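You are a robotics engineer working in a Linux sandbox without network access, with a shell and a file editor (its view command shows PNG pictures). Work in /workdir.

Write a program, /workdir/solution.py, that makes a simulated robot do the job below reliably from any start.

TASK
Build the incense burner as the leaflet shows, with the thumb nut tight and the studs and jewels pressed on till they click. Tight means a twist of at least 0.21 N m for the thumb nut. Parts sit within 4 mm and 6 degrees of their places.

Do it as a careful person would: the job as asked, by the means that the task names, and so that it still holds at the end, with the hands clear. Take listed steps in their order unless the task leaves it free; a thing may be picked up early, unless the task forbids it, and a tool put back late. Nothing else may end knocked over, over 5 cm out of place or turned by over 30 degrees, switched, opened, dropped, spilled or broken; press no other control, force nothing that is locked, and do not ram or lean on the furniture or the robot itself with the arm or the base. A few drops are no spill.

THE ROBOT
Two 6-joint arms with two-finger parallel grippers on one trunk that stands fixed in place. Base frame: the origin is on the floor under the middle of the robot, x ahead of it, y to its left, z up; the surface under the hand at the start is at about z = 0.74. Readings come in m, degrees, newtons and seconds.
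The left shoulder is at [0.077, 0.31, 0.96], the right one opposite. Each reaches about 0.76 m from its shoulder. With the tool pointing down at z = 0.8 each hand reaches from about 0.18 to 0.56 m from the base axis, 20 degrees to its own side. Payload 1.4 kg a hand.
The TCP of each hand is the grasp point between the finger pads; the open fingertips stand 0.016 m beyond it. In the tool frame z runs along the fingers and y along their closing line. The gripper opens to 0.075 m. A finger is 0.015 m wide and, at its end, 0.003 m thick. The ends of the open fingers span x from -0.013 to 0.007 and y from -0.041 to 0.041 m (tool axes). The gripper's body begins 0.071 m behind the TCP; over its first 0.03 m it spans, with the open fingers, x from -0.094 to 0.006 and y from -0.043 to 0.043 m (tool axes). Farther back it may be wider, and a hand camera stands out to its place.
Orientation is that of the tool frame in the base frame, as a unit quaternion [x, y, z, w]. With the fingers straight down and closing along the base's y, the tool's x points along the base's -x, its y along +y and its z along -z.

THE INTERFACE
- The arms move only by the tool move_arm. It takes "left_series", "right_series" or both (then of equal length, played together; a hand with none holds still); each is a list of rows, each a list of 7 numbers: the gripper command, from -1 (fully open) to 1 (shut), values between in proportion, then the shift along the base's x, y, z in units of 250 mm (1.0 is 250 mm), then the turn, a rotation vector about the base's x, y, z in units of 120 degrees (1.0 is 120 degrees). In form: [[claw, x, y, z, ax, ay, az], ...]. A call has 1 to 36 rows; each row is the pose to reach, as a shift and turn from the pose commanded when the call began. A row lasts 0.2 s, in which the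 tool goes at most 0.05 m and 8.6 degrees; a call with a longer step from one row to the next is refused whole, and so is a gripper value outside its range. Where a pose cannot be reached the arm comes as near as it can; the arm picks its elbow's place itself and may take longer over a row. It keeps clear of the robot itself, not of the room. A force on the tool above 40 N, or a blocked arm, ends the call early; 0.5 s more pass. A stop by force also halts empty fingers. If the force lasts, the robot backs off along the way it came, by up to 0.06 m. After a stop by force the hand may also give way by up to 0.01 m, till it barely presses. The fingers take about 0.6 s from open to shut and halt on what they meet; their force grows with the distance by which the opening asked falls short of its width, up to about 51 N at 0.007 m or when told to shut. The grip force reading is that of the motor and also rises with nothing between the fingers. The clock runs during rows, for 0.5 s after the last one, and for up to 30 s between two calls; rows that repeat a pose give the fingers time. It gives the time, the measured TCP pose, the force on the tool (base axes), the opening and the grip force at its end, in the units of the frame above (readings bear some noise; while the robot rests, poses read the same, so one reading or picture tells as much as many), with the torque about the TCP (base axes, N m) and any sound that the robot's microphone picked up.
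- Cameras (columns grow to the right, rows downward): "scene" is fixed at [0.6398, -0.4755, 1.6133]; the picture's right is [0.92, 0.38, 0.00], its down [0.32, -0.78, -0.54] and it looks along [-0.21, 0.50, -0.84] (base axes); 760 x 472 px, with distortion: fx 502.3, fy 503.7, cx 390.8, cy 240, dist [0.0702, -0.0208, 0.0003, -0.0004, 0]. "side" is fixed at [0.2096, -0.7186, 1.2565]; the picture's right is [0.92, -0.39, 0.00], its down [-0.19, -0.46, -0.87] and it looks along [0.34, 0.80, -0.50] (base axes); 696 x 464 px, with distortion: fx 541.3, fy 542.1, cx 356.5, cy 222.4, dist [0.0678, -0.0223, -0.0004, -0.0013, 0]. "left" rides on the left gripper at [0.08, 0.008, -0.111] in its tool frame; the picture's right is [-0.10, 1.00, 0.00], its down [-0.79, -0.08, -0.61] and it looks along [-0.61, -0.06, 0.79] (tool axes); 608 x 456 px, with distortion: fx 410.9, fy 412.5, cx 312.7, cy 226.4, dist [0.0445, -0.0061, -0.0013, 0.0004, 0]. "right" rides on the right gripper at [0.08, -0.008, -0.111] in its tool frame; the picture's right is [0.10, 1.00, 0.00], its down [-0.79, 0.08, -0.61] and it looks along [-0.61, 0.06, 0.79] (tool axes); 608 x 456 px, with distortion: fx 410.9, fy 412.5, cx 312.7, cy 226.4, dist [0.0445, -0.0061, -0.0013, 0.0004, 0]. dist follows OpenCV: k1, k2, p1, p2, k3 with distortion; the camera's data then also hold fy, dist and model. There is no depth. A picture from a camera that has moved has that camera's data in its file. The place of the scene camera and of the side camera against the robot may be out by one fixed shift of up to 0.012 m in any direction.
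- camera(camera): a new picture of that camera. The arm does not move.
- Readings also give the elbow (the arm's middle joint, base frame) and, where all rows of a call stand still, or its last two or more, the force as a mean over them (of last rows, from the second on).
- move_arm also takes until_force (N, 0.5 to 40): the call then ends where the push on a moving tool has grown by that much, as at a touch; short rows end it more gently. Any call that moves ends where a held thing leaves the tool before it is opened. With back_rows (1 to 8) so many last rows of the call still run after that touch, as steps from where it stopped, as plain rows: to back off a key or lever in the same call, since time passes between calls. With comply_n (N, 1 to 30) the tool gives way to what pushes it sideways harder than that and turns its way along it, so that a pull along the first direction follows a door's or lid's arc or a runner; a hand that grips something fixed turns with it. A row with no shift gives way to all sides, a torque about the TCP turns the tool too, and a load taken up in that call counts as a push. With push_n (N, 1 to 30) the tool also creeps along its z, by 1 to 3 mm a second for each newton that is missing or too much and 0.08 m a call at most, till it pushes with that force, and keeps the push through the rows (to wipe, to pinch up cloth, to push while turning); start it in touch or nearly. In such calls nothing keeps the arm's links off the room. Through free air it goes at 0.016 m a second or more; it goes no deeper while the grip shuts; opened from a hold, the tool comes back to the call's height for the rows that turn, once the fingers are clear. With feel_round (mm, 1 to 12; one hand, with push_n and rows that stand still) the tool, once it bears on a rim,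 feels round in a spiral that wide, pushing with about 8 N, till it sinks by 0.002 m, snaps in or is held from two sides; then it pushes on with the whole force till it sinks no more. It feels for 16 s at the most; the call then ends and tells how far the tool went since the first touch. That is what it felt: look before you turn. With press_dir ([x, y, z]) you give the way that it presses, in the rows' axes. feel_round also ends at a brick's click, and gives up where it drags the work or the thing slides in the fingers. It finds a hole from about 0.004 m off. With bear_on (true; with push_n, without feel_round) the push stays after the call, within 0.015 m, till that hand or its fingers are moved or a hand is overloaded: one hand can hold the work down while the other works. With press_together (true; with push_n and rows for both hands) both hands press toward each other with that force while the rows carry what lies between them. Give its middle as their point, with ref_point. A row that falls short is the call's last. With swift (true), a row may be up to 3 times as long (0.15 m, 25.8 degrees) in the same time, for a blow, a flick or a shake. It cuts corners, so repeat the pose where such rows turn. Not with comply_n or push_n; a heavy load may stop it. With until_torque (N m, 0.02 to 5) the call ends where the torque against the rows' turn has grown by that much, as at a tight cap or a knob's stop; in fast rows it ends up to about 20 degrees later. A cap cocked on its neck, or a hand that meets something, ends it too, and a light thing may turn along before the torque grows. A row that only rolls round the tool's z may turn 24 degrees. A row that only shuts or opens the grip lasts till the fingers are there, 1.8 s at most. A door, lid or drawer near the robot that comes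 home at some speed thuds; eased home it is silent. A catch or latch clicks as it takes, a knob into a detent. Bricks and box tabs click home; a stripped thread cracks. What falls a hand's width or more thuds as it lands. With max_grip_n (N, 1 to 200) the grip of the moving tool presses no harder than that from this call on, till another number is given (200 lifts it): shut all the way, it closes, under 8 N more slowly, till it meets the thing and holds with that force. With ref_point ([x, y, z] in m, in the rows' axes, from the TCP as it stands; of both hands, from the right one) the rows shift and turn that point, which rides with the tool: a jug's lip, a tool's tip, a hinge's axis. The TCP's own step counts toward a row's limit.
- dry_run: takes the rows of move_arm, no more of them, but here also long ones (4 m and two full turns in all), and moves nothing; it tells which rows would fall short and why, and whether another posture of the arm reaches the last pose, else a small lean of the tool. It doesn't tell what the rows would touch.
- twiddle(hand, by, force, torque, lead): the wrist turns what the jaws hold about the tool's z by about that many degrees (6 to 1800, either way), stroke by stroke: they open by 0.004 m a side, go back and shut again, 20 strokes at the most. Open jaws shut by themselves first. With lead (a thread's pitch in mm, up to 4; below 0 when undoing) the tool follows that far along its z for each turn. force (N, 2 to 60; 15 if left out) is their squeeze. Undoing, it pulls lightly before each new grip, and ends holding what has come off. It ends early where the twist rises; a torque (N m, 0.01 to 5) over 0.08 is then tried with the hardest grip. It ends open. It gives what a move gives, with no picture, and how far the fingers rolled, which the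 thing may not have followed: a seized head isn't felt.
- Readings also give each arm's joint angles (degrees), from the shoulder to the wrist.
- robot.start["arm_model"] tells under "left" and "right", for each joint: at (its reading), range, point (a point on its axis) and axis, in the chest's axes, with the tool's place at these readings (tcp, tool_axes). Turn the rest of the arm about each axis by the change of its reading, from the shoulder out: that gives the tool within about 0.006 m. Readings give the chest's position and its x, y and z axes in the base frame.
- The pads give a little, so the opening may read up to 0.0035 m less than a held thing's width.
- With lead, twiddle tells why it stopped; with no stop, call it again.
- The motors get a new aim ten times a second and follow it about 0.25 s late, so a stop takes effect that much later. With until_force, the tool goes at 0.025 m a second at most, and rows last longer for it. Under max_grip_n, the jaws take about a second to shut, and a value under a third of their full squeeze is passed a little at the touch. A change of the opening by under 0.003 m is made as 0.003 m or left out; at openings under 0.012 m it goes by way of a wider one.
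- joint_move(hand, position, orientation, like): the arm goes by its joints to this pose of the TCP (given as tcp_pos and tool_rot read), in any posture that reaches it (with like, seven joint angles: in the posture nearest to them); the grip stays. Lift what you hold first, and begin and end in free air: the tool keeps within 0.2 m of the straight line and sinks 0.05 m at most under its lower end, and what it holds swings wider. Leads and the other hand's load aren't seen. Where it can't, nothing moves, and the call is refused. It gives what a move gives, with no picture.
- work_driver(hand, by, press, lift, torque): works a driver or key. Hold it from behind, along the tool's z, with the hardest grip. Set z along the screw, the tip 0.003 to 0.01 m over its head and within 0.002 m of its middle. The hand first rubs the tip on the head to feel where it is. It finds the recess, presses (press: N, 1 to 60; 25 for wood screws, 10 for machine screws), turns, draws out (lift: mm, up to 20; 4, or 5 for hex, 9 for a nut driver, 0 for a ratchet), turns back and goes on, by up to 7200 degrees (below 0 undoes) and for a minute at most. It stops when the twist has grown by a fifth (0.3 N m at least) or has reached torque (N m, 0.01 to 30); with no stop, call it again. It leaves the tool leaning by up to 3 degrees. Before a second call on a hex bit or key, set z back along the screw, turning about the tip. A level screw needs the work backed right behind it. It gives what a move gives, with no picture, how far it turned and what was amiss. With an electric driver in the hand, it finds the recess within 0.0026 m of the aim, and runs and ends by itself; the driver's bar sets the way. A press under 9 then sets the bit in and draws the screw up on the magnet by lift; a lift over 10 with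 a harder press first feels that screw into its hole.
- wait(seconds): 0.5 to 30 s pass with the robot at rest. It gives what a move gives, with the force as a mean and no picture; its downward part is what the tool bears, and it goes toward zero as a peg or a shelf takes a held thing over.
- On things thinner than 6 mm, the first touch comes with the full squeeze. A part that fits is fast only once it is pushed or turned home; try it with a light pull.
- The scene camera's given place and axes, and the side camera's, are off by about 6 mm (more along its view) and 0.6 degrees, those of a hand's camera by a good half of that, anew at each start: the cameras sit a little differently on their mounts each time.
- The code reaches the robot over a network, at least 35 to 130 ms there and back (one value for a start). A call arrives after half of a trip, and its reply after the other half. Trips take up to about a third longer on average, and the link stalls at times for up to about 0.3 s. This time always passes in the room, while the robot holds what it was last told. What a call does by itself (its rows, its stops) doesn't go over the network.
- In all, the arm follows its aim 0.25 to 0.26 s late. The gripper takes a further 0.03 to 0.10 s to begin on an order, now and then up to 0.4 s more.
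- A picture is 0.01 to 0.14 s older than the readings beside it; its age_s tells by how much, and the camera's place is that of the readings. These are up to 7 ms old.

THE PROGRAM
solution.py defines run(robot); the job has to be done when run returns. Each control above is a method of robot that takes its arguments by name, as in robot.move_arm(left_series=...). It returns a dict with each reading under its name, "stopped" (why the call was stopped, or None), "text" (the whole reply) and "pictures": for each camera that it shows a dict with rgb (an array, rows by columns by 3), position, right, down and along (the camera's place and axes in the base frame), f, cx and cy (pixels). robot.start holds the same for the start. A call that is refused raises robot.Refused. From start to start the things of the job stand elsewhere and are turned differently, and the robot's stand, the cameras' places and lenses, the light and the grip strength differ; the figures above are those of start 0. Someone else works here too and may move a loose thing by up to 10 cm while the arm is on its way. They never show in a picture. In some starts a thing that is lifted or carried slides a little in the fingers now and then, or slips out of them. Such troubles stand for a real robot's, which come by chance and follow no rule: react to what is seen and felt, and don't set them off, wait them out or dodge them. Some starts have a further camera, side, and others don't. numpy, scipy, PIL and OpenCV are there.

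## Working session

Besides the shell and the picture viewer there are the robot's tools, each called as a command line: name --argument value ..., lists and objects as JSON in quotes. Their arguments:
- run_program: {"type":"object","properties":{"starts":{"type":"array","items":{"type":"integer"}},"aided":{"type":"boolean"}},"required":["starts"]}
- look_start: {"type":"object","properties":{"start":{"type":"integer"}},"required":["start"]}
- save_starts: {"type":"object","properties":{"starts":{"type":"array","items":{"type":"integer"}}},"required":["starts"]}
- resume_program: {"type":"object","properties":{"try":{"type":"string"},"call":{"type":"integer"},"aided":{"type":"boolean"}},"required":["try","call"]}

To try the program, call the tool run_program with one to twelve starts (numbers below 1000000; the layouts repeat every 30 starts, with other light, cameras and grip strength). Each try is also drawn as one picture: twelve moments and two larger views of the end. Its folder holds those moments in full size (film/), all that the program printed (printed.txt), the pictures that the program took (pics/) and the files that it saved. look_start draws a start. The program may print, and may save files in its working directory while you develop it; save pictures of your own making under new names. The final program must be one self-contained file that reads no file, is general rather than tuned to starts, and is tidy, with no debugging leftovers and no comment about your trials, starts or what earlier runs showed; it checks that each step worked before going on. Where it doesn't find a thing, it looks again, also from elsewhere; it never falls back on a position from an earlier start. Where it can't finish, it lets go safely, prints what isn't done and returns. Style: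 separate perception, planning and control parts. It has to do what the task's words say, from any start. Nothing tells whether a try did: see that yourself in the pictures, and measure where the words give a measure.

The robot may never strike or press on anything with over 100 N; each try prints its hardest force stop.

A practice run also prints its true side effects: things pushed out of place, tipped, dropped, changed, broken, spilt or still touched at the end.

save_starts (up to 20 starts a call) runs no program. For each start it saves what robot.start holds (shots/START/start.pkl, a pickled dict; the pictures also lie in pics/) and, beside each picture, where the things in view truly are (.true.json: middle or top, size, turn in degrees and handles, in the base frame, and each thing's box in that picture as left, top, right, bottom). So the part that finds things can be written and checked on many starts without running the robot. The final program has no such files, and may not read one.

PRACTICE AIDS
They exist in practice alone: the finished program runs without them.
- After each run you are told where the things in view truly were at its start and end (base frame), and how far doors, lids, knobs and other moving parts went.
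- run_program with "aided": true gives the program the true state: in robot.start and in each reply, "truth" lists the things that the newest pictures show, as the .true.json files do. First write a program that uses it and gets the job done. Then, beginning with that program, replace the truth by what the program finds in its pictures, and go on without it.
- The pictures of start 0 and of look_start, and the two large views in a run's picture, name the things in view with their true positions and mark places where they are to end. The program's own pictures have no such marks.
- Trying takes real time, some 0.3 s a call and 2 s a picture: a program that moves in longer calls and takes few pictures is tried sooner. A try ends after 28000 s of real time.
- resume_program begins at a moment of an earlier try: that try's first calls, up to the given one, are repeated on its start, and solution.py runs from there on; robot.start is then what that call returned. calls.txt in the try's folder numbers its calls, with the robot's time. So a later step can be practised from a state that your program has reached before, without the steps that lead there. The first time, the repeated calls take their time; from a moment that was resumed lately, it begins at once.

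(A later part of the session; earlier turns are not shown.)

View /workdir/dev/v.png

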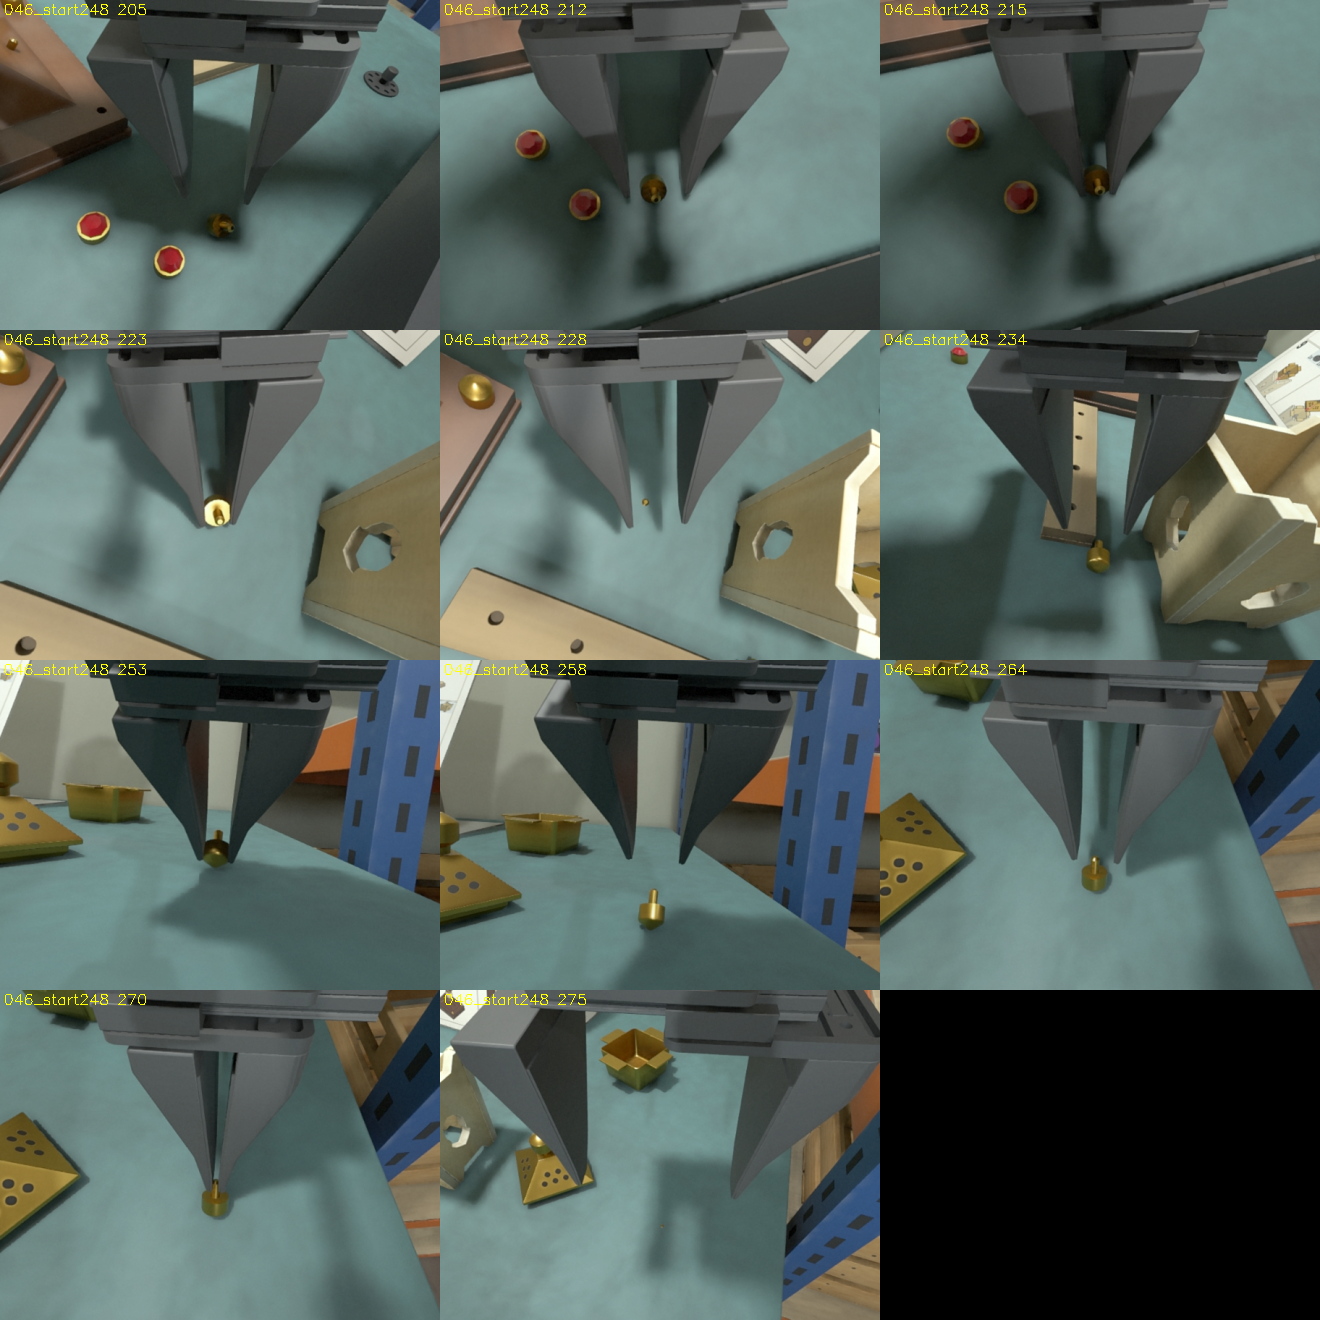

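```bash
cd /workdir && grep -n "pick_rise" -A4 src/j_plans.py | head -30; grep -c "## lay stud" runs/04[0-6]_*/log.txt | grep -v ":0" | tr '\n' ' '; echo; for f in runs/03[0-9]_*/log.txt runs/04[0-6]_*/log.txt; do grep "##" $f | grep -A1 "## lay stud" | grep -v "^--" | cut -c1-90 | paste -sd' ' | sed "s|^|$f |" | grep "lay stud" | cut -c1-420; done; sed -n 215,228p runs/046_start248/calls.txt | cut -c1-200; cat dev/x8.py | head -80
```

```text
125:def pick_rise(thing):
126-    return 60 * MM if thing.name == 'foot' else HOVER
127-
128-
129-def spins_of(shape):
--
197:        lying = Seat(thing.name, None, thing.pose if pose is None else pose, pick_rise(thing))
198-        rescues = RESCUE_GRASPS.get(thing.name, []) if lying.pose[2, 2] < 0.9 else []
199-
200-        def feasible(choice):
201-            for side in SIDES:
runs/040_start201/log.txt:1 runs/040_start212/log.txt:2 runs/040_start214/log.txt:1 runs/040_start215/log.txt:1 runs/040_start217/log.txt:1 runs/040_start218/log.txt:2 runs/040_start219/log.txt:1 runs/040_start221/log.txt:2 runs/043_start222/log.txt:1 runs/043_start225/log.txt:1 runs/043_start226/log.txt:1 runs/043_start227/log.txt:1 runs/043_start230/log.txt:1 runs/043_start231/log.txt:4 runs/046_start245/log.txt:3 runs/046_start247/log.txt:1 runs/046_start248/log.txt:2 runs/046_start249/log.txt:1 runs/046_start250/log.txt:1 runs/046_start251/log.txt:1 runs/046_start252/log.txt:1 runs/046_start255/log.txt:1 runs/046_start256/log.txt:1 
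runs/034_start180/log.txt [65] ## lay stud right [ 386. -439.  765.] lie 145 [74] ## move foot left cost 0.8 tilt 30 [502.  22. 822.] to [360. -10. 740.]
runs/034_start182/log.txt [68] ## lay stud right [ 367. -460.  766.] lie 145 [77] ## move stud right cost 2.2 tilt -10 [369.  55. 749.] to [419. 180. 750.] [87] ## lay stud right [410. 179. 766.] lie 145 [96] ## move foot left cost 0.8 tilt 25 [504.  24. 822.] to [370.  40. 740.]
runs/034_start184/log.txt [49] ## lay stud left [384. 418. 766.] lie 145 [58] ## move foot left cost 0.6 tilt 20 [495. 107. 822.] to [390.  90. 740.]
runs/034_start185/log.txt [65] ## lay stud right [ 407. -300.  766.] lie 145 [73] ## move foot left cost 0.2 tilt 15 [497. 117. 822.] to [380.  80. 740.] [486] ## lay stud left [320. -40. 767.] lie 46 [495] ## move stud left cost 6.7 tilt 25 [620. 150. 749.] to [434.  60. 760.]
runs/034_start187/log.txt [69] ## lay stud left [366. 400. 767.] lie 145 [78] ## move foot left cost 0.8 tilt 30 [498.  18. 822.] to [370. -10. 740.]
runs/034_start188/log.txt [217] ## lay stud left [364. 380. 758.] lie 145 [226] ## move stud left cost 3.8 tilt -10 [362. 379. 749.] to [322.  34. 760.]
runs/034_start189/log.txt [46] ## lay stud left [369. 200. 767.] lie 145 [54] ## move foot left cost 0.4 tilt 25 [538.  74. 822.] to [370.  60. 740.]
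runs/034_start191/log.txt [84] ## lay stud left [366. 160. 766.] lie 145 [92] ## move stud left cost 0.3 tilt 0 [310.  54. 749.] to [379. 440. 750.] [101] ## lay stud left [367. 440. 766.] lie 145 [110] ## move foot left cost 0.4 tilt 25 [451. -33. 822.] to [370.  30. 740.]
runs/035_start187/log.txt [67] ## lay stud left [366. 400. 768.] lie 145 [77] ## move foot left cost 0.8 tilt 30 [498.  17. 822.] to [370. -10. 740.]
runs/035_start189/log.txt [46] ## lay stud left [427. 160. 767.] lie 145 [55] ## move foot left cost 0.4 tilt 25 [538.  74. 822.] to [370.  40. 740.]
runs/035_start192/log.txt [66] ## lay stud right [ 447. -300.  767.] lie 145 [75] ## move foot left cost 0.8 tilt 30 [501.  13. 822.] to [370.  60. 740.]
runs/035_start195/log.txt [85] ## lay stud left [388. 380. 767.] lie 145 [94] ## move foot right cost 0.8 tilt 25 [507. -27. 822.] to [370.  50. 740.]
runs/035_start196/log.txt [46] ## lay stud left [ 313. -116.  770.] lie 145 [56] ## move foot left cost 0.8 tilt 25 [503.  19. 822.] to [370.  20. 740.]
runs/035_start197/log.txt [46] ## lay stud right [ 466. -280.  766.] lie 145 [55] ## move foot left cost 1.3 tilt 40 [505. 213. 822.] to [ 370. -160.  740.]
runs/035_start198/log.txt [303] ## lay stud right [ 389. -359.  767.] lie 145 [313] ## move stud right cost 4.9 tilt -5 [ 399. -359.  749.] to [318.   2. 760.]
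runs/035_start200/log.txt [67] ## lay stud right [ 350. -160.  766.] lie 145 [76] ## move neck right cost 0.0 tilt -5 [333.  31. 751.] to [ 300. -500.  740.]
runs/036_start197/log.txt [47] ## lay stud right [ 465. -280.  766.] lie 145 [56] ## move foot left cost 1.3 tilt 40 [506. 214. 822.] to [ 370. -160.  740.]
runs/036_start201/log.txt [66] ## lay stud right [ 407. -320.  767.] lie 145 [75] ## move jewel left cost 0.0 tilt 10 [291.  -8. 746.] to [360. 380. 740.]
runs/036_start204/log.txt [46] ## lay stud right [ 388. -400.  766.] lie 145 [56] ## move jewel left cost 0.0 tilt 10 [292. -15. 746.] to [460. 280. 740.]
runs/036_start205/log.txt [69] ## lay stud left [409. 400. 766.] lie 145 [78] ## move jewel left cost 0.1 tilt 10 [373.  74. 746.] to [440. 220. 740.]
runs/036_start206/log.txt [85] ## lay stud left [388. 380. 767.] lie 145 [94] ## move foot left cost 0.8 tilt 30 [501.  17. 822.] to [380.  40. 740.]
runs/036_start207/log.txt [69] ## lay stud right [ 388. -320.  766.] lie 145 [78] ## move foot left cost 0.2 tilt 15 [479. 120. 822.] to [380. 110. 740.]
runs/036_start208/log.txt [93] ## lay stud left [428. 199. 767.] lie 145 [102] ## move foot left cost 0.6 tilt 20 [499.  72. 822.] to [380.  40. 740.]
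runs/036_start209/log.txt [88] ## lay stud right [ 451. -340.  768.] lie 145 [98] ## move jewel left cost 0.0 tilt 10 [382.  -4. 746.] to [400. 220. 740.]
runs/036_start210/log.txt [51] ## lay stud right [ 386. -440.  767.] lie 145 [61] ## move jewel right cost 0.0 tilt 10 [350.  77. 746.] to [320. 120. 740.]
runs/040_start201/log.txt [66] ## lay stud right [ 409. -320.  767.] lie 145 [75] ## move jewel left cost 0.0 tilt 10 [290.  -9. 746.] to [340. 180. 740.]
runs/040_start212/log.txt [68] ## lay stud right [ 386. -399.  765.] lie 145 [77] ## move stud left cost 2.8 tilt 30 [365.  48. 749.] to [339. 500. 750.] [87] ## lay stud left [331. 496. 769.] lie 145 [97] ## move foot left cost 0.8 tilt 25 [498.  17. 822.] to [370.  40. 740.]
runs/040_start214/log.txt [46] ## lay stud left [385. 417. 765.] lie 145 [56] ## move foot left cost 0.2 tilt 20 [491. 110. 822.] to [390.  90. 740.]
runs/040_start215/log.txt [64] ## lay stud left [407. 360. 767.] lie 145 [74] ## move foot left cost 0.2 tilt 15 [498. 115. 822.] to [380.  80. 740.]
runs/040_start217/log.txt [70] ## lay stud left [366. 200. 768.] lie 145 [79] ## move foot left cost 0.8 tilt 30 [500.  14. 822.] to [370. -20. 740.]
runs/040_start218/log.txt [184] ## lay stud right [ 409. -377.  759.] lie 145 [194] ## move stud right cost 8.8 tilt 0 [ 401. -380.  749.] to [320. 150. 760.] [258] ## lay stud left [372. 496. 757.] lie 145 [270] ## move stud left cost 6.2 tilt -20 [359. 503. 749.] to [319. 151. 760.]
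runs/040_start219/log.txt [46] ## lay stud left [426. 160. 766.] lie 145 [55] ## move foot left cost 0.4 tilt 25 [539.  77. 822.] to [370.  40. 740.]
runs/040_start221/log.txt [92] ## lay stud left [369. 180. 767.] lie 145 [102] ## move stud left cost 0.2 tilt 0 [321.  53. 749.] to [439. 440. 750.] [111] ## lay stud left [426. 440. 766.] lie 145 [120] ## move foot left cost 0.5 tilt 25 [469. -36. 822.] to [380.  30. 740.]
runs/043_start222/log.txt [68] ## lay stud right [ 445. -300.  766.] lie 145 [77] ## move foot left cost 0.8 tilt 30 [500.  15. 822.] to [370.  60. 740.]
runs/043_start225/log.txt [93] ## lay stud left [407. 300. 766.] lie 145 [102] ## move foot right cost 0.8 tilt 30 [510. -31. 822.] to [380.  50. 740.]
runs/043_start226/log.txt [52] ## lay stud left [314. -96. 770.] lie 145 [62] ## move foot left cost 0.8 tilt 25 [495.  18. 822.] to [370.  30. 740.]
runs/043_start227/log.txt [49] ## lay stud right [ 466. -280.  766.] lie 145 [58] ## move jewel right cost 0.0 tilt 10 [335. -56. 746.] to [ 400. -300.  740.]
runs/043_start230/log.txt [70] ## lay stud right [ 368. -160.  766.] lie 145 [80] ## move neck right cost 0.0 tilt -5 [336.  29. 751.] to [ 300. -500.  740.]
runs/043_start231/log.txt [70] ## lay stud right [ 428. -320.  767.] lie 145 [79] ## move jewel left cost 0.0 tilt 10 [289.  -8. 746.] to [340. 180. 740.] [214] ## lay stud right [370. 160. 768.] lie 145 [224] ## move stud right cost 7.4 tilt -5 [380. 161. 749.] to [318. -19. 760.] [470] ## lay stud right [366. 160. 767.] lie 145 [480] ## move stud right cost 6.4 tilt -5 [380. 159. 749.] to [319.  89. 760.] [575] ## 
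runs/046_start245/log.txt [47] ## lay stud left [387. 440. 766.] lie 145 [57] ## move nut left cost 0.0 tilt 5 [357. 184. 747.] to [400. 320. 740.] [377] ## lay stud right [ 371. -397.  769.] lie 145 [387] ## move stud right cost 6.3 tilt -5 [ 380. -402.  749.] to [437. 149. 760.] [450] ## lay stud left [450. -38. 769.] lie 145 [460] ## move stud right cost 6.4 tilt -5 [462. -39. 749.] to [437. 150. 760.]
runs/046_start247/log.txt [56] ## lay stud left [367. 400. 767.] lie 145 [66] ## move jewel left cost 0.3 tilt 10 [357. -11. 746.] to [400. 220. 740.]
runs/046_start248/log.txt [217] ## lay stud left [424. -55. 759.] lie 145 [228] ## SETBACK the stud is not where it was [248] ## lay stud right [ 400. -380.  760.] lie 136 [258] ## move stud right cost 6.9 tilt 25 [ 416. -383.  749.] to [321. 160. 760.]
runs/046_start249/log.txt [48] ## lay stud left [406. 180. 766.] lie 145 [59] ## move foot left cost 0.4 tilt 25 [532.  74. 822.] to [370.  60. 740.]
runs/046_start250/log.txt [553] ## lay stud right [387. 199. 769.] lie 145 [563] ## move stud right cost 6.5 tilt 10 [ 330. -362.  749.] to [441. 103. 760.]
runs/046_start251/log.txt [90] ## lay stud left [363. 158. 767.] lie 145 [91] ## SETBACK the left arm was stopped (stopped in row 12 (left hand): the held thing le
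runs/046_start252/log.txt [51] ## lay stud right [ 446. -299.  765.] lie 145 [60] ## move washer left cost 0.1 tilt 0 [362. 130. 743.] to [420. 340. 740.]
runs/046_start255/log.txt [88] ## lay stud left [387. 400. 766.] lie 145 [99] ## move foot right cost 0.8 tilt 30 [509. -28. 822.] to [380.  50. 740.]
runs/046_start256/log.txt [47] ## lay stud left [ 313. -157.  769.] lie 145 [60] ## move foot left cost 0.8 tilt 30 [500.  19. 822.] to [370.  30. 740.]
215 349.8 s camera
216 351.5 s move_arm
217 351.6 s camera
218 354.5 s move_arm
219 354.6 s camera
220 356.2 s move_arm
221 356.3 s camera
222 358.0 s move_arm
223 358.1 s camera
224 359.7 s move_arm
225 360.9 s move_arm
226 362.1 s move_arm
227 364.0 s move_arm
228 364.1 s camera
def experiment(robot):
    if robot.start['t']>1: job=resume(robot)[0]
    else: job=Job(robot);job.skills.survey()
    try: job.build();say('ALL DONE');print('built',[t.name for t in job.unclicked()])
    except Setback as e: say('GAVE UP');print('gave up',e)
    job.withdraw();checkpoint((job,),'end')
```

```bash
cd /workdir && cat src/k_arms.py
```

```text
# =============================================================================
# Control: the arms
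# =============================================================================


class Setback(Exception):
    """Something did not go as planned; the step can be tried again."""


class Missing(Setback):
    """A search of the whole table has not turned up a part."""


def eased(count):
    u = np.arange(1, count + 1) / count
    return 0.3 * u + 0.7 * u * u * (3 - 2 * u)


class Arms:
    """Turns true poses into rows for the robot, and books its readings and pictures in the world."""

    ROW_SHIFT, ROW_TURN, ROWS = 0.045, math.radians(8), 18

    def __init__(self, robot, world):
        self.robot, self.world = robot, world
        self.read = {}
        self._book(robot.start)
        self.aim, self.commanded = dict(self.read), dict(self.read)
        self.push = {side: np.zeros(3) for side in SIDES}
        self.gap_asked = {side: hand.gap for side, hand in world.hands.items()}

    def _listen(self, reply):
        for line in re.findall(r'heard.*', reply.get('text', '')):
            for sound in re.findall(r'snap|click|pop', line):
                self.world.hear(sound)
        return reply

    def _book(self, reply):
        self.reply = self._listen(reply)
        for side in SIDES:
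            self.read[side] = pose_from_reading(reply[f'{side}_tcp_pos'], reply[f'{side}_tool_rot'])
            joints = solve_joints(side, self.read[side], -20)
            if joints is None:
                joints = joints_from_reading(side, reply[f'{side}_joint angles'])
            self.world.read_arm(side, joints, reply[f'{side}_finger_gap'])

    def _row_share(self, a, b):
        step = twist_between(a, b)
        return max(norm(step[:3]) / self.ROW_SHIFT, norm(step[3:]) / self.ROW_TURN)

    def _spaced(self, pose_at, least=1):
        """Poses along a path given over 0..1, near enough to each other for rows."""
        count = least
        while True:
            poses = [pose_at(u) for u in eased(count)]
            share = max(map(self._row_share, [pose_at(0.0)] + poses, poses))
            if share <= 1:
                return poses
            count = math.ceil(count * share)

    def _toward(self, side, aim, least=1):
        start = self.aim[side]
        twist = twist_between(start, aim)
        return self._spaced(lambda u: twisted(start, u * twist), least)

    def _stages(self, side, aims, pushes):
        """Yields a command for each row, with the aim and the push that it serves."""
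        last = self.commanded[side]
        for aim, push in zip(aims, pushes):
            joints = solve_joints(side, aim, -20) if push.any() else None
            command = aim if joints is None else tool_pose(side, leaning(side, joints, push))
            for share in np.linspace(0, 1, 2 + int(self._row_share(last, command) - 0.01))[1:]:
                yield twisted(last, share * twist_between(last, command)), aim, push
            last = command

    def send(self, side, aims, pushes=None, **options):
        claw = float(np.clip(1 - 2 * self.gap_asked[side] / FULL_GAP, -1, 1))
        stages = list(self._stages(side, aims, pushes or [self.push[side]] * len(aims)))
        for first in range(0, len(stages), self.ROWS):
            chunk = stages[first:first + self.ROWS]
            commands = [self.commanded[side]] + [stage[0] for stage in chunk]
            rows = [[claw] + (twist_between(commands[0], pose) / spread(250, 120)).tolist() for pose in commands[1:]]
            try:
                self._book(self.robot.move_arm(**{f'{side}_series': rows}, **options))
            except self.robot.Refused as refusal:
                raise Setback(f'a move was refused ({refusal})') from refusal
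            self.commanded[side], self.aim[side], self.push[side] = chunk[-1]
            if self.reply['stopped']:
                self._start_afresh(side)
                raise Setback(f'the {side} arm was stopped ({self.reply["stopped"]})')
            for row, short in re.findall(r'row (\d+):.*?short by ([\d.]+) m', self.reply['text'])[-1:]:
                before, missed = commands[int(row) - 1:int(row) + 1]
                back = twist_between(missed, before)
                self.commanded[side] = twisted(missed, back * min(1.0, float(short) / (norm(back[:3]) + 1e-6)))
                _, self.aim[side], self.push[side] = chunk[int(row) - 1]
                raise Setback(f'the {side} arm falls short of its aim')

    def _start_afresh(self, side):
        self.aim[side] = self.commanded[side] = self.read[side]
        self.push[side] = np.zeros(3)

    def glide(self, side, aim, rows=1):
        aims = self._toward(side, aim, rows)
        self.send(side, aims + aims[-1:])

    def bear(self, side, force, aim=None):
        """Eases the push of the pads on what they touch up or down to a force."""
        twist = twist_between(self.aim[side], self.aim[side] if aim is None else aim)
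        shares = (0.2, 0.4, 0.6, 0.8, 1, 1, 1)
        self.send(side, [twisted(self.aim[side], u * twist) for u in shares],
                  [self.push[side] * (1 - u) + force * u for u in shares])

    def follow(self, side, route):
        """Goes through free air, by way of the postures of a route."""
        if self._row_share(self.commanded[side], self.read[side]) > 0.25:
            self._start_afresh(side)
        start, aims = self.world.hands[side].joints, []
        for a, b in zip([start] + route, route):
            aims += self._spaced(lambda u: tool_pose(side, a + (b - a) * u), 2)
        self.send(side, aims + aims[-1:])
        if self._row_share(self.commanded[side], self.read[side]) > 1.2:
            self._start_afresh(side)
            raise Setback(f'the {side} arm has not arrived')

    def relax(self, side):
        """Takes the strain off whatever the hand touches."""
        self.glide(side, self.read[side], 2)

    def joints_for(self, side, pose):
        joints = self.world.hands[side].joints_for(pose, -2)
        if joints is None:
            raise Setback(f'a pose is out of the {side} arm\'s reach')
        return joints

    def aim_for(self, side, pose, gain=1.0):
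        """The present aim, moved by what the tool is off a pose."""
        return twisted(self.aim[side], gain * twist_between(self.read[side], tool_pose(side, self.joints_for(side, pose))))

    def nudge(self, side, pose, gain=1.0):
        aim = self.aim_for(side, pose, gain)
        self.glide(side, aim, 1 + int(norm(aim[:3, 3] - self.aim[side][:3, 3]) / 0.012))

    def settle(self, side, pose, axis, sideways, lengthways, tries=8):
        """Nudges until the tool rests near enough to a pose, across and along an axis, or is blocked."""
        needed = self.aim_for(side, pose)
        for attempt in range(tries):
            error = twist_between(self.world.hands[side].pose, pose)
            along = error[:3] @ axis
            if abs(along) < lengthways and norm(error[:3] - along * axis) < sideways and norm(error[3:]) < 0.02:
                break
            if attempt and norm(self.aim[side][:3, 3] - needed[:3, 3]) > 12 * MM:
                break
            self.nudge(side, pose, 0.75 if attempt else 1.0)

    def turn(self, side, axis, angle, **options):
        """Turns the tool about the z axis of a pose, as far as the arm allows, with the push that it has."""
        hand, postures = self.world.hands[side], []
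        for each in np.linspace(0, angle, 2 + int(abs(angle) / 7)):
            joints = hand.joints_for(axis @ turn_z(each) @ inverse(axis) @ hand.pose, 3)
            if joints is None and postures:
                break
            postures.append(hand.joints if joints is None else joints)
        lead = twist_between(tool_pose(side, postures[0]), self.aim[side])
        self.send(side, [twisted(tool_pose(side, joints), lead) for joints in postures[1:] + postures[-1:]], **options)

    def set_gap(self, side, gap, **options):
        self.gap_asked[side] = gap
        self.send(side, [self.aim[side]] * 2, **options)

    def picture(self, name, data=None):
        picture = Picture(name, data or self._listen(self.robot.camera(camera=name))['pictures'][name])
        if name in SIDES:
            known = self.world.cameras.get(name)
            mount = known.local if known else inverse(self.read[name]) @ picture.nominal
            picture.mask_fingers(mount, self.world.hands[name].gap)
        return picture
```

```bash
cd /workdir && cat dev/xlib.py | cut -c1-260 | head -120; python - <<'E'
import pickle
m=pickle.load(open('/workdir/runs/046_start248/moves.pkl','rb'))
print(type(m)); print(m if not isinstance(m,list) else m[0])
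E
```

```text
Skills.foot_astray=False
def resume(robot):
    import glob
    for d in sorted(glob.glob('/workdir/runs/*/cp'),reverse=True):
        for f in glob.glob(d+'/*.pkl'):
            if abs(float(f[:-4].split('_t')[-1] if '_t' in os.path.basename(f) else -9)-robot.start['t'])<3:
                try: o=restore(f,robot)
                except Exception: continue
                A=o[0].skills.arms
                if all(norm(A.read[h][:3,3]-robot.start[h+'_tcp_pos'])<.004 for h in SIDES):
                    o[0].world.__dict__.setdefault('last_seen',{});log('resumed',f);A._book(robot.start);return o
    o=restore(glob.glob(LOOSE_CP)[0],robot);A=o[0].skills.arms;o[0].world.__dict__.setdefault('last_seen',{});A._book(robot.start)
    for h in SIDES: A._start_afresh(h);A.gap_asked[h]=A.world.hands[h].gap
    o[0].world.fallen.add('body');return o
LOOSE_CP='/workdir/runs/040_start202/cp/1001*'
def go_on(robot,last=99,first=0):
    LEAFLET[:]=LEAFLET[first:last]
    if robot.start['t']>1:
        job=resume(robot)[0];A=job.skills.arms
        if not hasattr(A,'push'): A.push={s:np.zeros(3) for s in SIDES};A.commanded=dict(A.aim);job.nut_tight=True
    else:
        job=Job(robot);job.skills.survey()
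    job.build();return job
<class 'list'>
('left', array([[-9.99998e-01, -3.99998e-06,  1.99999e-03,  3.00300e-01],
       [ 3.99998e-06,  9.99992e-01,  3.99998e-03,  1.46200e-01],
       [-1.99999e-03,  3.99998e-03, -9.99990e-01,  9.67300e-01],
       [ 0.00000e+00,  0.00000e+00,  0.00000e+00,  1.00000e+00]]), array([[-9.99998e-01, -3.99998e-06,  1.99999e-03,  3.00300e-01],
       [ 3.99998e-06,  9.99992e-01,  3.99998e-03,  1.46200e-01],
       [-1.99999e-03,  3.99998e-03, -9.99990e-01,  9.67300e-01],
       [ 0.00000e+00,  0.00000e+00,  0.00000e+00,  1.00000e+00]]), array([[-1.00000000e+00,  0.00000000e+00,  1.22464680e-16,
         2.19850671e-01],
       [ 0.00000000e+00,  1.00000000e+00,  0.00000000e+00,
         3.00000000e-01],
       [-6.12323400e-17,  0.00000000e+00, -1.00000000e+00,
         9.80254473e-01],
       [ 0.00000000e+00,  0.00000000e+00,  0.00000000e+00,
         1.00000000e+00]]), array([[-9.99998e-01, -3.99998e-06,  1.99999e-03,  2.22600e-01],
       [ 3.99998e-06,  9.99992e-01,  3.99998e-03,  3.01200e-01],
       [-1.99999e-03,  3.99998e-03, -9.99990e-01,  9.81200e-01],
       [ 0.00000e+00,  0.00000e+00,  0.00000e+00,  1.00000e+00]]), 7, 'follow', [1.3, -0.3, 0.4])
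```

```bash
cd /workdir && cat src/j_plans.py
```

```text
# =============================================================================
# Planning: grasps, seats, and ways to bring a part to its seat
# =============================================================================

HOVER = 35 * MM
STRAINED = 6.0  # the cost from which a move is better made another way
FINGER_CORNERS = FINGER_OUTLINE[[0, 1, 3]] * [1, 0, 1]


class Grasp:
    """A way to hold a part: the tool's pose in the part's frame, and the side from which the hand comes."""

    def __init__(self, tool, away, width, cost, seats, inside):
        self.tool, self.away, self.width, self.cost, self.seats, self.inside = tool, away, width, cost, seats, inside

    def opened(self, play):
        return min(self.width + (-play if self.inside else play), FULL_GAP)

    def spun(self, spin):
        return Grasp(spin @ self.tool, spin[:3, :3] @ self.away, self.width, self.cost, self.seats, self.inside)


def grasps(width, floor, tilts, place=np.eye(4), spins=(0,), cost=0.0, seats=True, inside=False):
    """Grasps on the z axis of `place`, fingertips at `floor`; `tilts` are the least, the best and the most."""
    found = []
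    for spin, tilt in itertools.product(spins, range(tilts[0], tilts[2] + 1, 5)):
        attitude = tool_attitude(spin, tilt) @ shift(*-PAD)
        tool = place @ shift(z=floor * MM - apply(attitude, FINGER_CORNERS)[:, 2].min()) @ attitude
        found.append(Grasp(tool, place[:3, 2], width * MM, cost + ((tilt - tilts[1]) / 25) ** 2, seats, inside))
    return found


def all_round(width, height):
    """Grasps from every side on the diameter at that height, for a part that has fallen over."""
    attitudes = {tilt: tool_attitude(0, tilt) for tilt in range(-165, 195, 5)}
    return [Grasp(at_mm(0, 0, height) @ attitude @ shift(*-PAD) @ at_mm(0, 0, -back), -attitude[:3, 2], width * MM,
                  abs(tilt - 15) / 40 + back / 3, False, False) for tilt, attitude in attitudes.items() for back in (0, 3)]


BODY_WALL = at_mm(0, 38.5, 89.6) @ turn_x(-6.4)
GRASPS = {
    'foot': grasps(11.8, 123, (0, 15, 45)) + grasps(5.8, 154, (0, 15, 45), cost=3.0),
    'stud': grasps(13.8, 2.7, (15, 25, 35)) + grasps(4.4, 3.8, (-40, 5, 90), turn_y(180), seats=False),
    'jewel': grasps(15.8, 2.5, (0, 10, 30)) + grasps(15.8, 2.5, (-25, 10, 50), cost=0.1, seats=False),
    'band': grasps(37.6, 2, (-35, -5, 50)),
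    'bead': grasps(47.6, 9, (-35, -5, 50)),
    'neck': grasps(55.4, 11, (-35, -5, 50)),
    'capital': grasps(47, 12.5, (-25, 0, 50)),
    'washer': grasps(25.8, 1.2, (-25, 0, 50)),
    'nut': grasps(28.4, 5.5, (0, 0, 0)) + grasps(28.4, 4, (5, 5, 50), seats=False),
    'body': (grasps(7.7, -20, (5, 15, 25), BODY_WALL, (0, 180))
             + grasps(7.7, -20, (30, 15, 55), BODY_WALL, (0, 180), seats=False)),
    'liner': (grasps(41, 17, (10, 20, 45), inside=True)
              + grasps(30.4, -6, (0, 20, 60), at_mm(-38, 0, 35.5), cost=1.0, seats=False)),
    'grate': grasps(12.6, 9, (5, 20, 50)),
    'lid': grasps(17.4, 34, (0, 15, 55), spins=range(0, 90, 15)),
}
RESCUE_GRASPS = {
    'stud': all_round(13.8, 3.7), 'jewel': all_round(15.8, 4), 'band': all_round(37.6, 5), 'bead': all_round(47.6, 16),
    'neck': all_round(26, 4) + all_round(55.4, 19), 'capital': all_round(47, 18), 'liner': all_round(53, 12),
    'nut': all_round(28.4, 10.5) + grasps(17.8, -4.3, (-20, 5, 30), turn_y(180), seats=False),
    'body': all_round(67, 10) + grasps(7.7, -14, (55, 15, 70), BODY_WALL, (0, 180), seats=False),
    'grate': all_round(12.6, 15) + all_round(42, 1), 'lid': all_round(17.4, 41) + all_round(52, 4),
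}


class Seat:
    """Where a part belongs on another thing or, with no base, on the table.

    The part is brought to `rise` above it, meets its peg or hole at `gate` above it,
    has `play` to either side once it is on, and is pushed on with `force` at the most.
    """

    STEEPEST_PUSH = 16  # from the vertical; a flatter push would slide the foot

    def __init__(self, name, base, local, rise, gate=0.0, play=0.0, force=0.0, spins=None):
        self.name, self.base, self.local = name, base, local
        self.rise, self.gate, self.play, self.force = rise, gate, play, force
        self.spins = spins or spins_of(SHAPES[name])

    @property
    def pose(self):
        return self.local if self.base is None else self.base.pose @ self.local

    @property
    def away(self):
        return UP if self.base is None else self.pose[:3, 2]

    def push(self, force):
        return -force * (turn_z(heading(self.away)) @ turn_y(min(angle_between(self.away, UP), self.STEEPEST_PUSH)))[:3, 2]

    def error(self, thing):
        """How a thing is off the seat, as a twist in the seat's axes."""
        return twist_between(np.eye(4), thing.shape.alike(inverse(self.pose) @ thing.pose, np.eye(4)))


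class Option:
    """A planned move with its cost; it is false where no move was found."""

    def __init__(self, cost=math.inf, **details):
        self.cost = cost
        self.__dict__.update(details)

    def __bool__(self):
        return bool(self.cost < math.inf)

    def then(self, cost, **details):
        return Option(**{**self.__dict__, **details, 'cost': self.cost + cost})


def cheapest(options):
    return min(options, key=lambda option: option.cost, default=Option())


def cheapest_after(options, extra_cost):
    """The cheapest option once a further, dearly computed cost is added."""
    best = Option()
    for option in sorted(options, key=lambda o: o.cost):
        if option.cost >= best.cost:
            break
        best = cheapest([best, option.then(extra_cost(option))])
    return best


def pick_rise(thing):
    return 60 * MM if thing.name == 'foot' else HOVER


def spins_of(shape):
    return [turn_z(angle) for angle in range(0, 360, shape.period or 15)]


def along_pads(tool, direction):
    return unit(direction - tool[:3, 1] * (direction @ tool[:3, 1]))


def gap_cost(gap):
    return math.inf if gap < 1.5 * MM else (max(0.0, 7 - gap / MM) / 3) ** 2 + (max(0.0, 16 - gap / MM) / 16) ** 2


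class Planner:
    def __init__(self, world, room):
        self.world, self.room = world, room
        self.random = np.random.default_rng(0)
        self.unrest = 0.0  # chance costs, so that what has failed is not done the same way again

    def obstacles(self, side, but=(), other_joints=PARKED):
        return Obstacles(self.world, self.room, side, but, other_joints)

    def posture_cost(self, side, *tools):
        hand = self.world.hands[side]
        to_model, cost = inverse(hand.stand), 0.0
        for tool in tools:
            joints = solve_joints(side, to_model @ tool, -10)
            if joints is None:
                return math.inf
            joints = joints - hand.offsets
            margins = np.minimum(joints - JOINT_LOW, JOINT_HIGH - joints)
            if margins.min() < 3:
                return math.inf
            cost = max(cost, ((np.maximum([15, 15, 30, 18, 20, 20] - margins, 0) / 13) ** 2).sum()
                       + (joints[4] / 60) ** 2 + (joints[5] / 110) ** 2)
        return cost

    def line_of_sight(self, side, tool):
        """Balls from the hand's camera to its fingertips."""
        points = np.linspace(self.world.cameras[side].local[:3, 3], PAD, 16)[:-1]
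        return carried(tool, np.column_stack([points, np.linspace(1, 5, len(points)) * MM]))

    def crowding_cost(self, obstacles, seat, tool, lift, gap, width):
        """What it costs that things, or the robot's body, are near the hand on its way along `lift` and as it pushes."""
        hand, joints, push = obstacles.hand, obstacles.hand.joints_for(tool), seat.push(seat.force)
        balls = hand.balls(joints, gap)
        balls[FINGERS:, 3] += 6 * MM
        if seat.base is None:
            balls = np.concatenate([balls, hand.balls(joints, width)[:FINGERS], self.line_of_sight(hand.side, tool)])
        if (balls[:, 2] - balls[:, 3]).min() < TABLE_Z - 0.8 * MM:
            return math.inf
        heights = np.linspace(5 * MM, norm(lift), 2 + int(norm(lift) / 0.025))
        swept = np.concatenate([balls + np.append(unit(lift) * height, 0) for height in heights])
        aims = [hand.joints_for(moved(tool, lift))] + [leaning(hand.side, joints, share * push) for share in (0, 0.5, 1)]
        return gap_cost(obstacles.gaps(swept).min()) + gap_cost(min(body_room(hand.side, aim, gap) for aim in aims) / 2)

    def station(self, obstacles, seat, grasp, play):
        """The best of a shape's like-looking spins for a hand to work at a seat."""
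        options, pose, away = [], seat.pose, seat.away
        for spin in seat.spins:
            tool = pose @ spin @ grasp.tool
            lift = along_pads(tool, away) * seat.rise
            cost = self.posture_cost(obstacles.hand.side, tool, moved(tool, lift)) + (tool[:3, 1] @ away / 0.6) ** 2
            options.append(Option(cost + self.unrest * self.random.random(), spin=spin, tool=tool, lift=lift))
        gaps = grasp.opened(play), grasp.width
        return cheapest_after(options, lambda o: self.crowding_cost(obstacles, seat, o.tool, o.lift, *gaps))

    def picks(self, thing, pose=None):
        """All ways to take a thing from the table, where it is or where it might be put."""
        lying = Seat(thing.name, None, thing.pose if pose is None else pose, pick_rise(thing))
        rescues = RESCUE_GRASPS.get(thing.name, []) if lying.pose[2, 2] < 0.9 else []

        def feasible(choice):
            for side in SIDES:
                obstacles, whim = self.obstacles(side, [thing]), self.unrest ** 2 * self.random.random()
                for grasp in choice:
                    station = self.station(obstacles, lying, grasp, 14 * MM)
                    if station:
                        cost = station.cost + grasp.cost + whim
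                        yield Option(cost, thing=thing, side=side, grasp=grasp.spun(station.spin))
        usual = list(feasible(GRASPS[thing.name]))
        return usual if cheapest(usual).cost < 2 * STRAINED else usual + list(feasible(rescues))

    def can_take(self, thing, side, grasp):
        hand = self.world.hands[side]
        joints = hand.joints_for(thing.pose @ grasp.tool, -2)
        return joints is not None and self.obstacles(side, [thing]).gaps(hand.balls(joints)).min() > -2 * MM

    def setting(self, thing, side, grasp, seat):
        if seat.base is not None and not grasp.seats:
            return Option()
        return self.station(self.obstacles(side, self.world.riders(thing)), seat, grasp, 8 * MM)

    def carry(self, picks, seat):
        """The best way for one hand to take a thing and set it on a seat."""
        return cheapest_after(picks, lambda p: self.setting(p.thing, p.side, p.grasp, seat).cost).then(0, seat=seat)

    def meeting(self, thing, side, held, seat, samples=2500):
        """Where one hand can pass a thing to the other, so that this one can set it on the seat."""
        taker, pairs = OTHER[side], []
        for grasp in GRASPS[thing.name]:
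            if grasp.width == held.width < 20 * MM:  # too small a hold for four fingers
                continue
            cost = grasp.cost + self.setting(thing, taker, grasp, seat).cost
            for spun in map(grasp.spun, spins_of(thing.shape)) if cost < math.inf else ():
                relative = inverse(held.tool) @ spun.tool
                gap = ball_gaps(carried(relative, hand_balls(spun.width, ARM_GUARD)),
                                hand_balls(held.opened(3 * MM), ARM_GUARD)).min()
                pairs.append(Option(cost + gap_cost(gap + 2 * MM) + 0.5 * relative[1, 1] ** 2, grasp=spun))
        least = cheapest(pairs).cost
        pairs = [pair for pair in pairs if pair.cost < least + 1.2]
        options, to_part = [], inverse(held.tool)
        low = [self.room.near + 0.06, -0.2, 0.80, 10, 20, -115]
        high = [0.52, 0.2, 1.05, 110, 100, 115]
        for x, y, z, inward, tilt, roll in self.random.uniform(low, high, (samples if pairs else 0, 6)):
            giving = shift(x, y, z) @ tool_attitude(-inward * SIDES[side], tilt) @ turn_z(roll)
            cost = self.posture_cost(side, giving, moved(giving, (giving @ to_part)[:3, :3] @ held.away * HOVER))
            for pair in self.random.choice(pairs, 4) if cost < 2.5 else ():
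                pose = giving @ to_part
                taking, lift = pose @ pair.grasp.tool, pose[:3, :3] @ pair.grasp.away * HOVER
                options.append(pair.then(cost + self.posture_cost(taker, taking, moved(taking, lift)) + 7 * (z - 0.8),
                                         giving=giving, taking=taking, lift=lift))
        around = {each: self.obstacles(each, [thing]) for each in SIDES}

        def crowding(option):
            stops = [(side, option.giving), (side, moved(option.giving, -option.lift)),
                     (taker, option.taking), (taker, moved(option.taking, option.lift))]
            return gap_cost(min(around[each].clearance_at(tool) for each, tool in stops) - 12 * MM)
        return cheapest_after(options, crowding)

    def pass_over(self, picks, seat):
        """The best way to take a thing with one hand and set it on a seat with the other."""
        firsts = [cheapest(p for p in picks if p.side == side and p.grasp.away[2] < 0) for side in SIDES]
        best = cheapest_after(firsts, lambda p: self.meeting(p.thing, p.side, p.grasp, seat, 600).cost)
        return best.then(0, seat=seat)

    def free_spots(self, thing, sides, keep_clear=(), wanted=5):
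        """Clear places on the table that are handy for these arms."""
        radius = thing.shape.radius
        spots = np.array([cell for cell in self.world.cells[::2, ::2].reshape(-1, 3)
                          if self.room.holds(cell[0], cell[1], radius + 0.02)])
        taken = np.concatenate([cloud_balls(t.shape, t.pose) for t in [*self.world.things, *keep_clear] if t is not thing])
        gaps = ball_gaps(np.column_stack([spots * [1, 1, 0], np.full(len(spots), radius)]), taken * [1, 1, 0, 0])
        costs = (np.maximum(0.06 - gaps, 0) / 0.03) ** 2 + 1e3 * (gaps < 0.025)
        for side in sides:
            costs += ((np.linalg.norm((spots - arm_base(side))[:, :2], axis=1) - 0.36) / 0.1) ** 2
        costs += 2 * np.linalg.norm(spots - thing.middle, axis=1) + (np.maximum(0.32 - spots[:, 0], 0) / 0.05) ** 2
        chosen = []
        for index in np.argsort(costs)[:np.count_nonzero(costs < 1e3)]:
            if len(chosen) < wanted and all(norm(spots[index] - other) > 0.05 for other in chosen):
                chosen.append(spots[index])
        return [spot * [1, 1, 0] for spot in chosen]

    def table_seats(self, thing, spots):
        yaws = range(0, thing.shape.period or 1, 30)
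        return [Seat(thing.name, None, moved(resting(thing.shape, USUAL_TILTS.get(thing.name, (0,))[0], yaw), spot), HOVER)
                for spot in spots for yaw in yaws]

    def makeshift(self, thing, side, grasp, spots):
        """The best way to let a thing go just over the table, hanging as nearly right way up as it can."""
        options, usual = [], USUAL_TILTS.get(thing.name, (0,))[0]
        for spot, tilt in itertools.product(spots, (-35, -25, -10, 10, 25, 40, 45, 50)):
            attitude = tool_attitude(heading(spot - arm_base(side)), tilt)
            pose, balls = attitude @ inverse(grasp.tool), carried(attitude, hand_balls(grasp.width))
            lowest = min(apply(pose, thing.shape.cloud)[:, 2].min(), (balls[:, 2] - balls[:, 3]).min() - MM)
            seat = Seat(thing.name, None, moved(pose, spot + UP * (TABLE_Z - lowest)), HOVER, spins=[np.eye(4)])
            options.append(Option(abs(angle_between(pose[:3, 2], UP) - usual) / 6, seat=seat))
        return cheapest_after(options, lambda o: self.setting(thing, side, grasp, o.seat).cost)

    def righting(self, thing, picks):
        """The pick with which one move can turn a fallen thing farthest toward its usual lie."""
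        spots = {side: self.free_spots(thing, [side], wanted=2) for side in SIDES}
        return cheapest_after(picks, lambda p: self.makeshift(thing, p.side, p.grasp, spots[p.side]).cost)

    def straight(self, picks, seat):
        return self.carry(picks, seat) or self.pass_over(picks, seat)

    def relay(self, thing, picks, seat):
        """The best way to put a thing down where it can then be taken to its seat."""
        options = []
        for sides in (['left'], ['right'], SIDES):
            for stop in self.table_seats(thing, self.free_spots(thing, sides, wanted=3)):
                options.append(self.straight(picks, stop))
        return cheapest_after(options, lambda o: self.straight(self.picks(thing, o.seat.pose), seat).cost)

    def reaches(self, seat):
        """Whether either hand could work at a seat without strain; one that faces the robot is too poorly seen."""
        return seat.away[0] > -0.4 and any(
            grasp.cost + self.station(self.obstacles(side), seat, grasp, 8 * MM).cost < STRAINED
            for side in SIDES for grasp in GRASPS[seat.name] if grasp.seats)

    def viewpoint(self, point, sides):
        """Where one of these hands has a near view of a point."""
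        options = []
        for side, turn, tilt, distance in itertools.product(sides, (-50, -25, 0, 25, 50), (0, 15, 30, 45), (0.11, 0.18)):
            azimuth = heading(point - arm_base(side)) + turn
            tool = shift(*point) @ tool_attitude(azimuth, tilt) @ shift(0.46 * distance - 0.03, 0, -distance)
            cost = self.posture_cost(side, tool) + 10 * distance + (tilt / 40) ** 2 + self.unrest * self.random.random()
            options.append(Option(cost, side=side, tool=tool))
        return cheapest_after(options, lambda o: gap_cost(self.obstacles(o.side).clearance_at(o.tool) - 0.02))

    def is_clear(self, foot, pose):
        """Whether no loose part lies where the foot would stand."""
        return all(np.abs(apply(inverse(pose) @ t.pose, t.shape.cloud)[:, :2]).max(1).min() > foot.shape.high[0] + 5 * MM
                   for t in filter(self.world.is_loose, self.world.things))

    def site(self, foot, hemmed_in):
        """Where the foot is handy for both arms, with the loose parts that lie in the way there."""
        others = list(filter(self.world.is_loose, self.world.things))
        clouds = [apply(t.pose, t.shape.cloud) for t in others]
        half, nut = foot.shape.high[0], at_mm(0, 0, 180) @ GRASPS['nut'][0].tool
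        options = []
        for x, y in self.world.cells[..., :2].reshape(-1, 2):
            reaches = {side: norm((arm_base(side) - [x, y, 0])[:2]) for side in SIDES}
            nearer = min(reaches, key=reaches.get)
            if reaches[nearer] < 0.44 and self.room.holds(x, y, half + 0.015):
                pose = shift(x, y, TABLE_Z)
                gaps = [np.abs(cloud[:, :2] - [x, y]).max(1).min() - half for cloud in clouds]
                in_the_way = [t for t, gap in zip(others, gaps) if gap < (0.02 if t.name in GRASPS else 0.012)]
                if all(t.name in GRASPS for t in in_the_way) and all(
                        gap > 0.06 for t, gap in zip(others, gaps) if t in hemmed_in):
                    cost = 0.6 * self.posture_cost(nearer, pose @ turn_z(heading(pose[:3, 3] - arm_base(nearer))) @ nut)
                    cost += (max(0.0, reaches[OTHER[nearer]] - 0.42) / 0.07) ** 2 + 0.5 * len(in_the_way)
                    cost += sum(max(0.0, 0.04 - gap) for gap in gaps if gap > 0.02) / 0.08 + 2 * max(0.0, -y)
                    cost += (max(0.0, 0.385 - x) / 0.025) ** 2
                    options.append(Option(cost, pose=pose, in_the_way=in_the_way))
        return cheapest(options)
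```

```bash
cd /workdir && python - <<'E'
import pickle,numpy as np
np.set_printoptions(precision=1,suppress=True)
m=pickle.load(open('/workdir/runs/046_start248/moves.pkl','rb'))
for e in m:
    if isinstance(e[5],int) and False: pass
print([type(x).__name__ for x in m[0]])
for i,e in enumerate(m):
    p=e[4][:3,3]*1000
    if abs(p[0]-424)<30 and abs(p[1]+55)<30 and p[2]<820: print(i,e[0],e[5],e[6],'aim',e[3][:3,3]*1000,'read',p,e[7])
E
ls runs/046_start248/cp; cat dev/build.sh; H=380 python dev/v.py 3 046s248:217_stud,219_stud,221_stud,223_stud,228_stud,270_stud
```

```text
['str', 'ndarray', 'ndarray', 'ndarray', 'ndarray', 'int', 'str', 'list']
144 left 11 follow aim [413.7 -50.3 793.8] read [414.1 -47.8 793.5] [-2.1, 1.3, 0.6]
145 left 5 glide aim [417.4 -62.4 764.7] read [418.1 -60.3 765.1] [-1.4, 1.2, 1.1]
146 left 5 glide aim [417. -62. 757.] read [418.4 -61.2 762.8] [-5.4, 2.9, 2.2]
147 left 5 glide aim [416.4 -60.7 751.5] read [418.6 -61.3 762.7] [1.5, 0.9, 3.1]
148 left 3 glide aim [418.6 -61.3 762.7] read [418.8 -61.2 763.1] [3.1, 0.0, -0.1]
149 left 2 set_gap aim [418.6 -61.3 762.7] read [419.9 -62.8 765.6] [2.0, -0.7, -0.2]
150 left 5 glide aim [416.2 -54.3 795.2] read [414.8 -55.2 792.4] [7.4, -4.0, -1.5]
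0037_stud_t75.7.pkl
0135_stud_t205.2.pkl
0201_stud_t306.1.pkl
0205_stud_t324.0.pkl
0228_stud_t364.0.pkl
0258_stud_t405.6.pkl
0273_stud_t424.4.pkl
0378_stud_t645.4.pkl
0483_stud_t876.3.pkl
0579_stud_t1088.2.pkl
0631_stud_t1192.7.pkl
0632_stud_t1196.7.pkl
0736_end_t1426.3.pkl
#!/bin/sh
cd /workdir && cat src/*.py dev/hooks.py "$@" > solution.py && python -m py_compile solution.py
```

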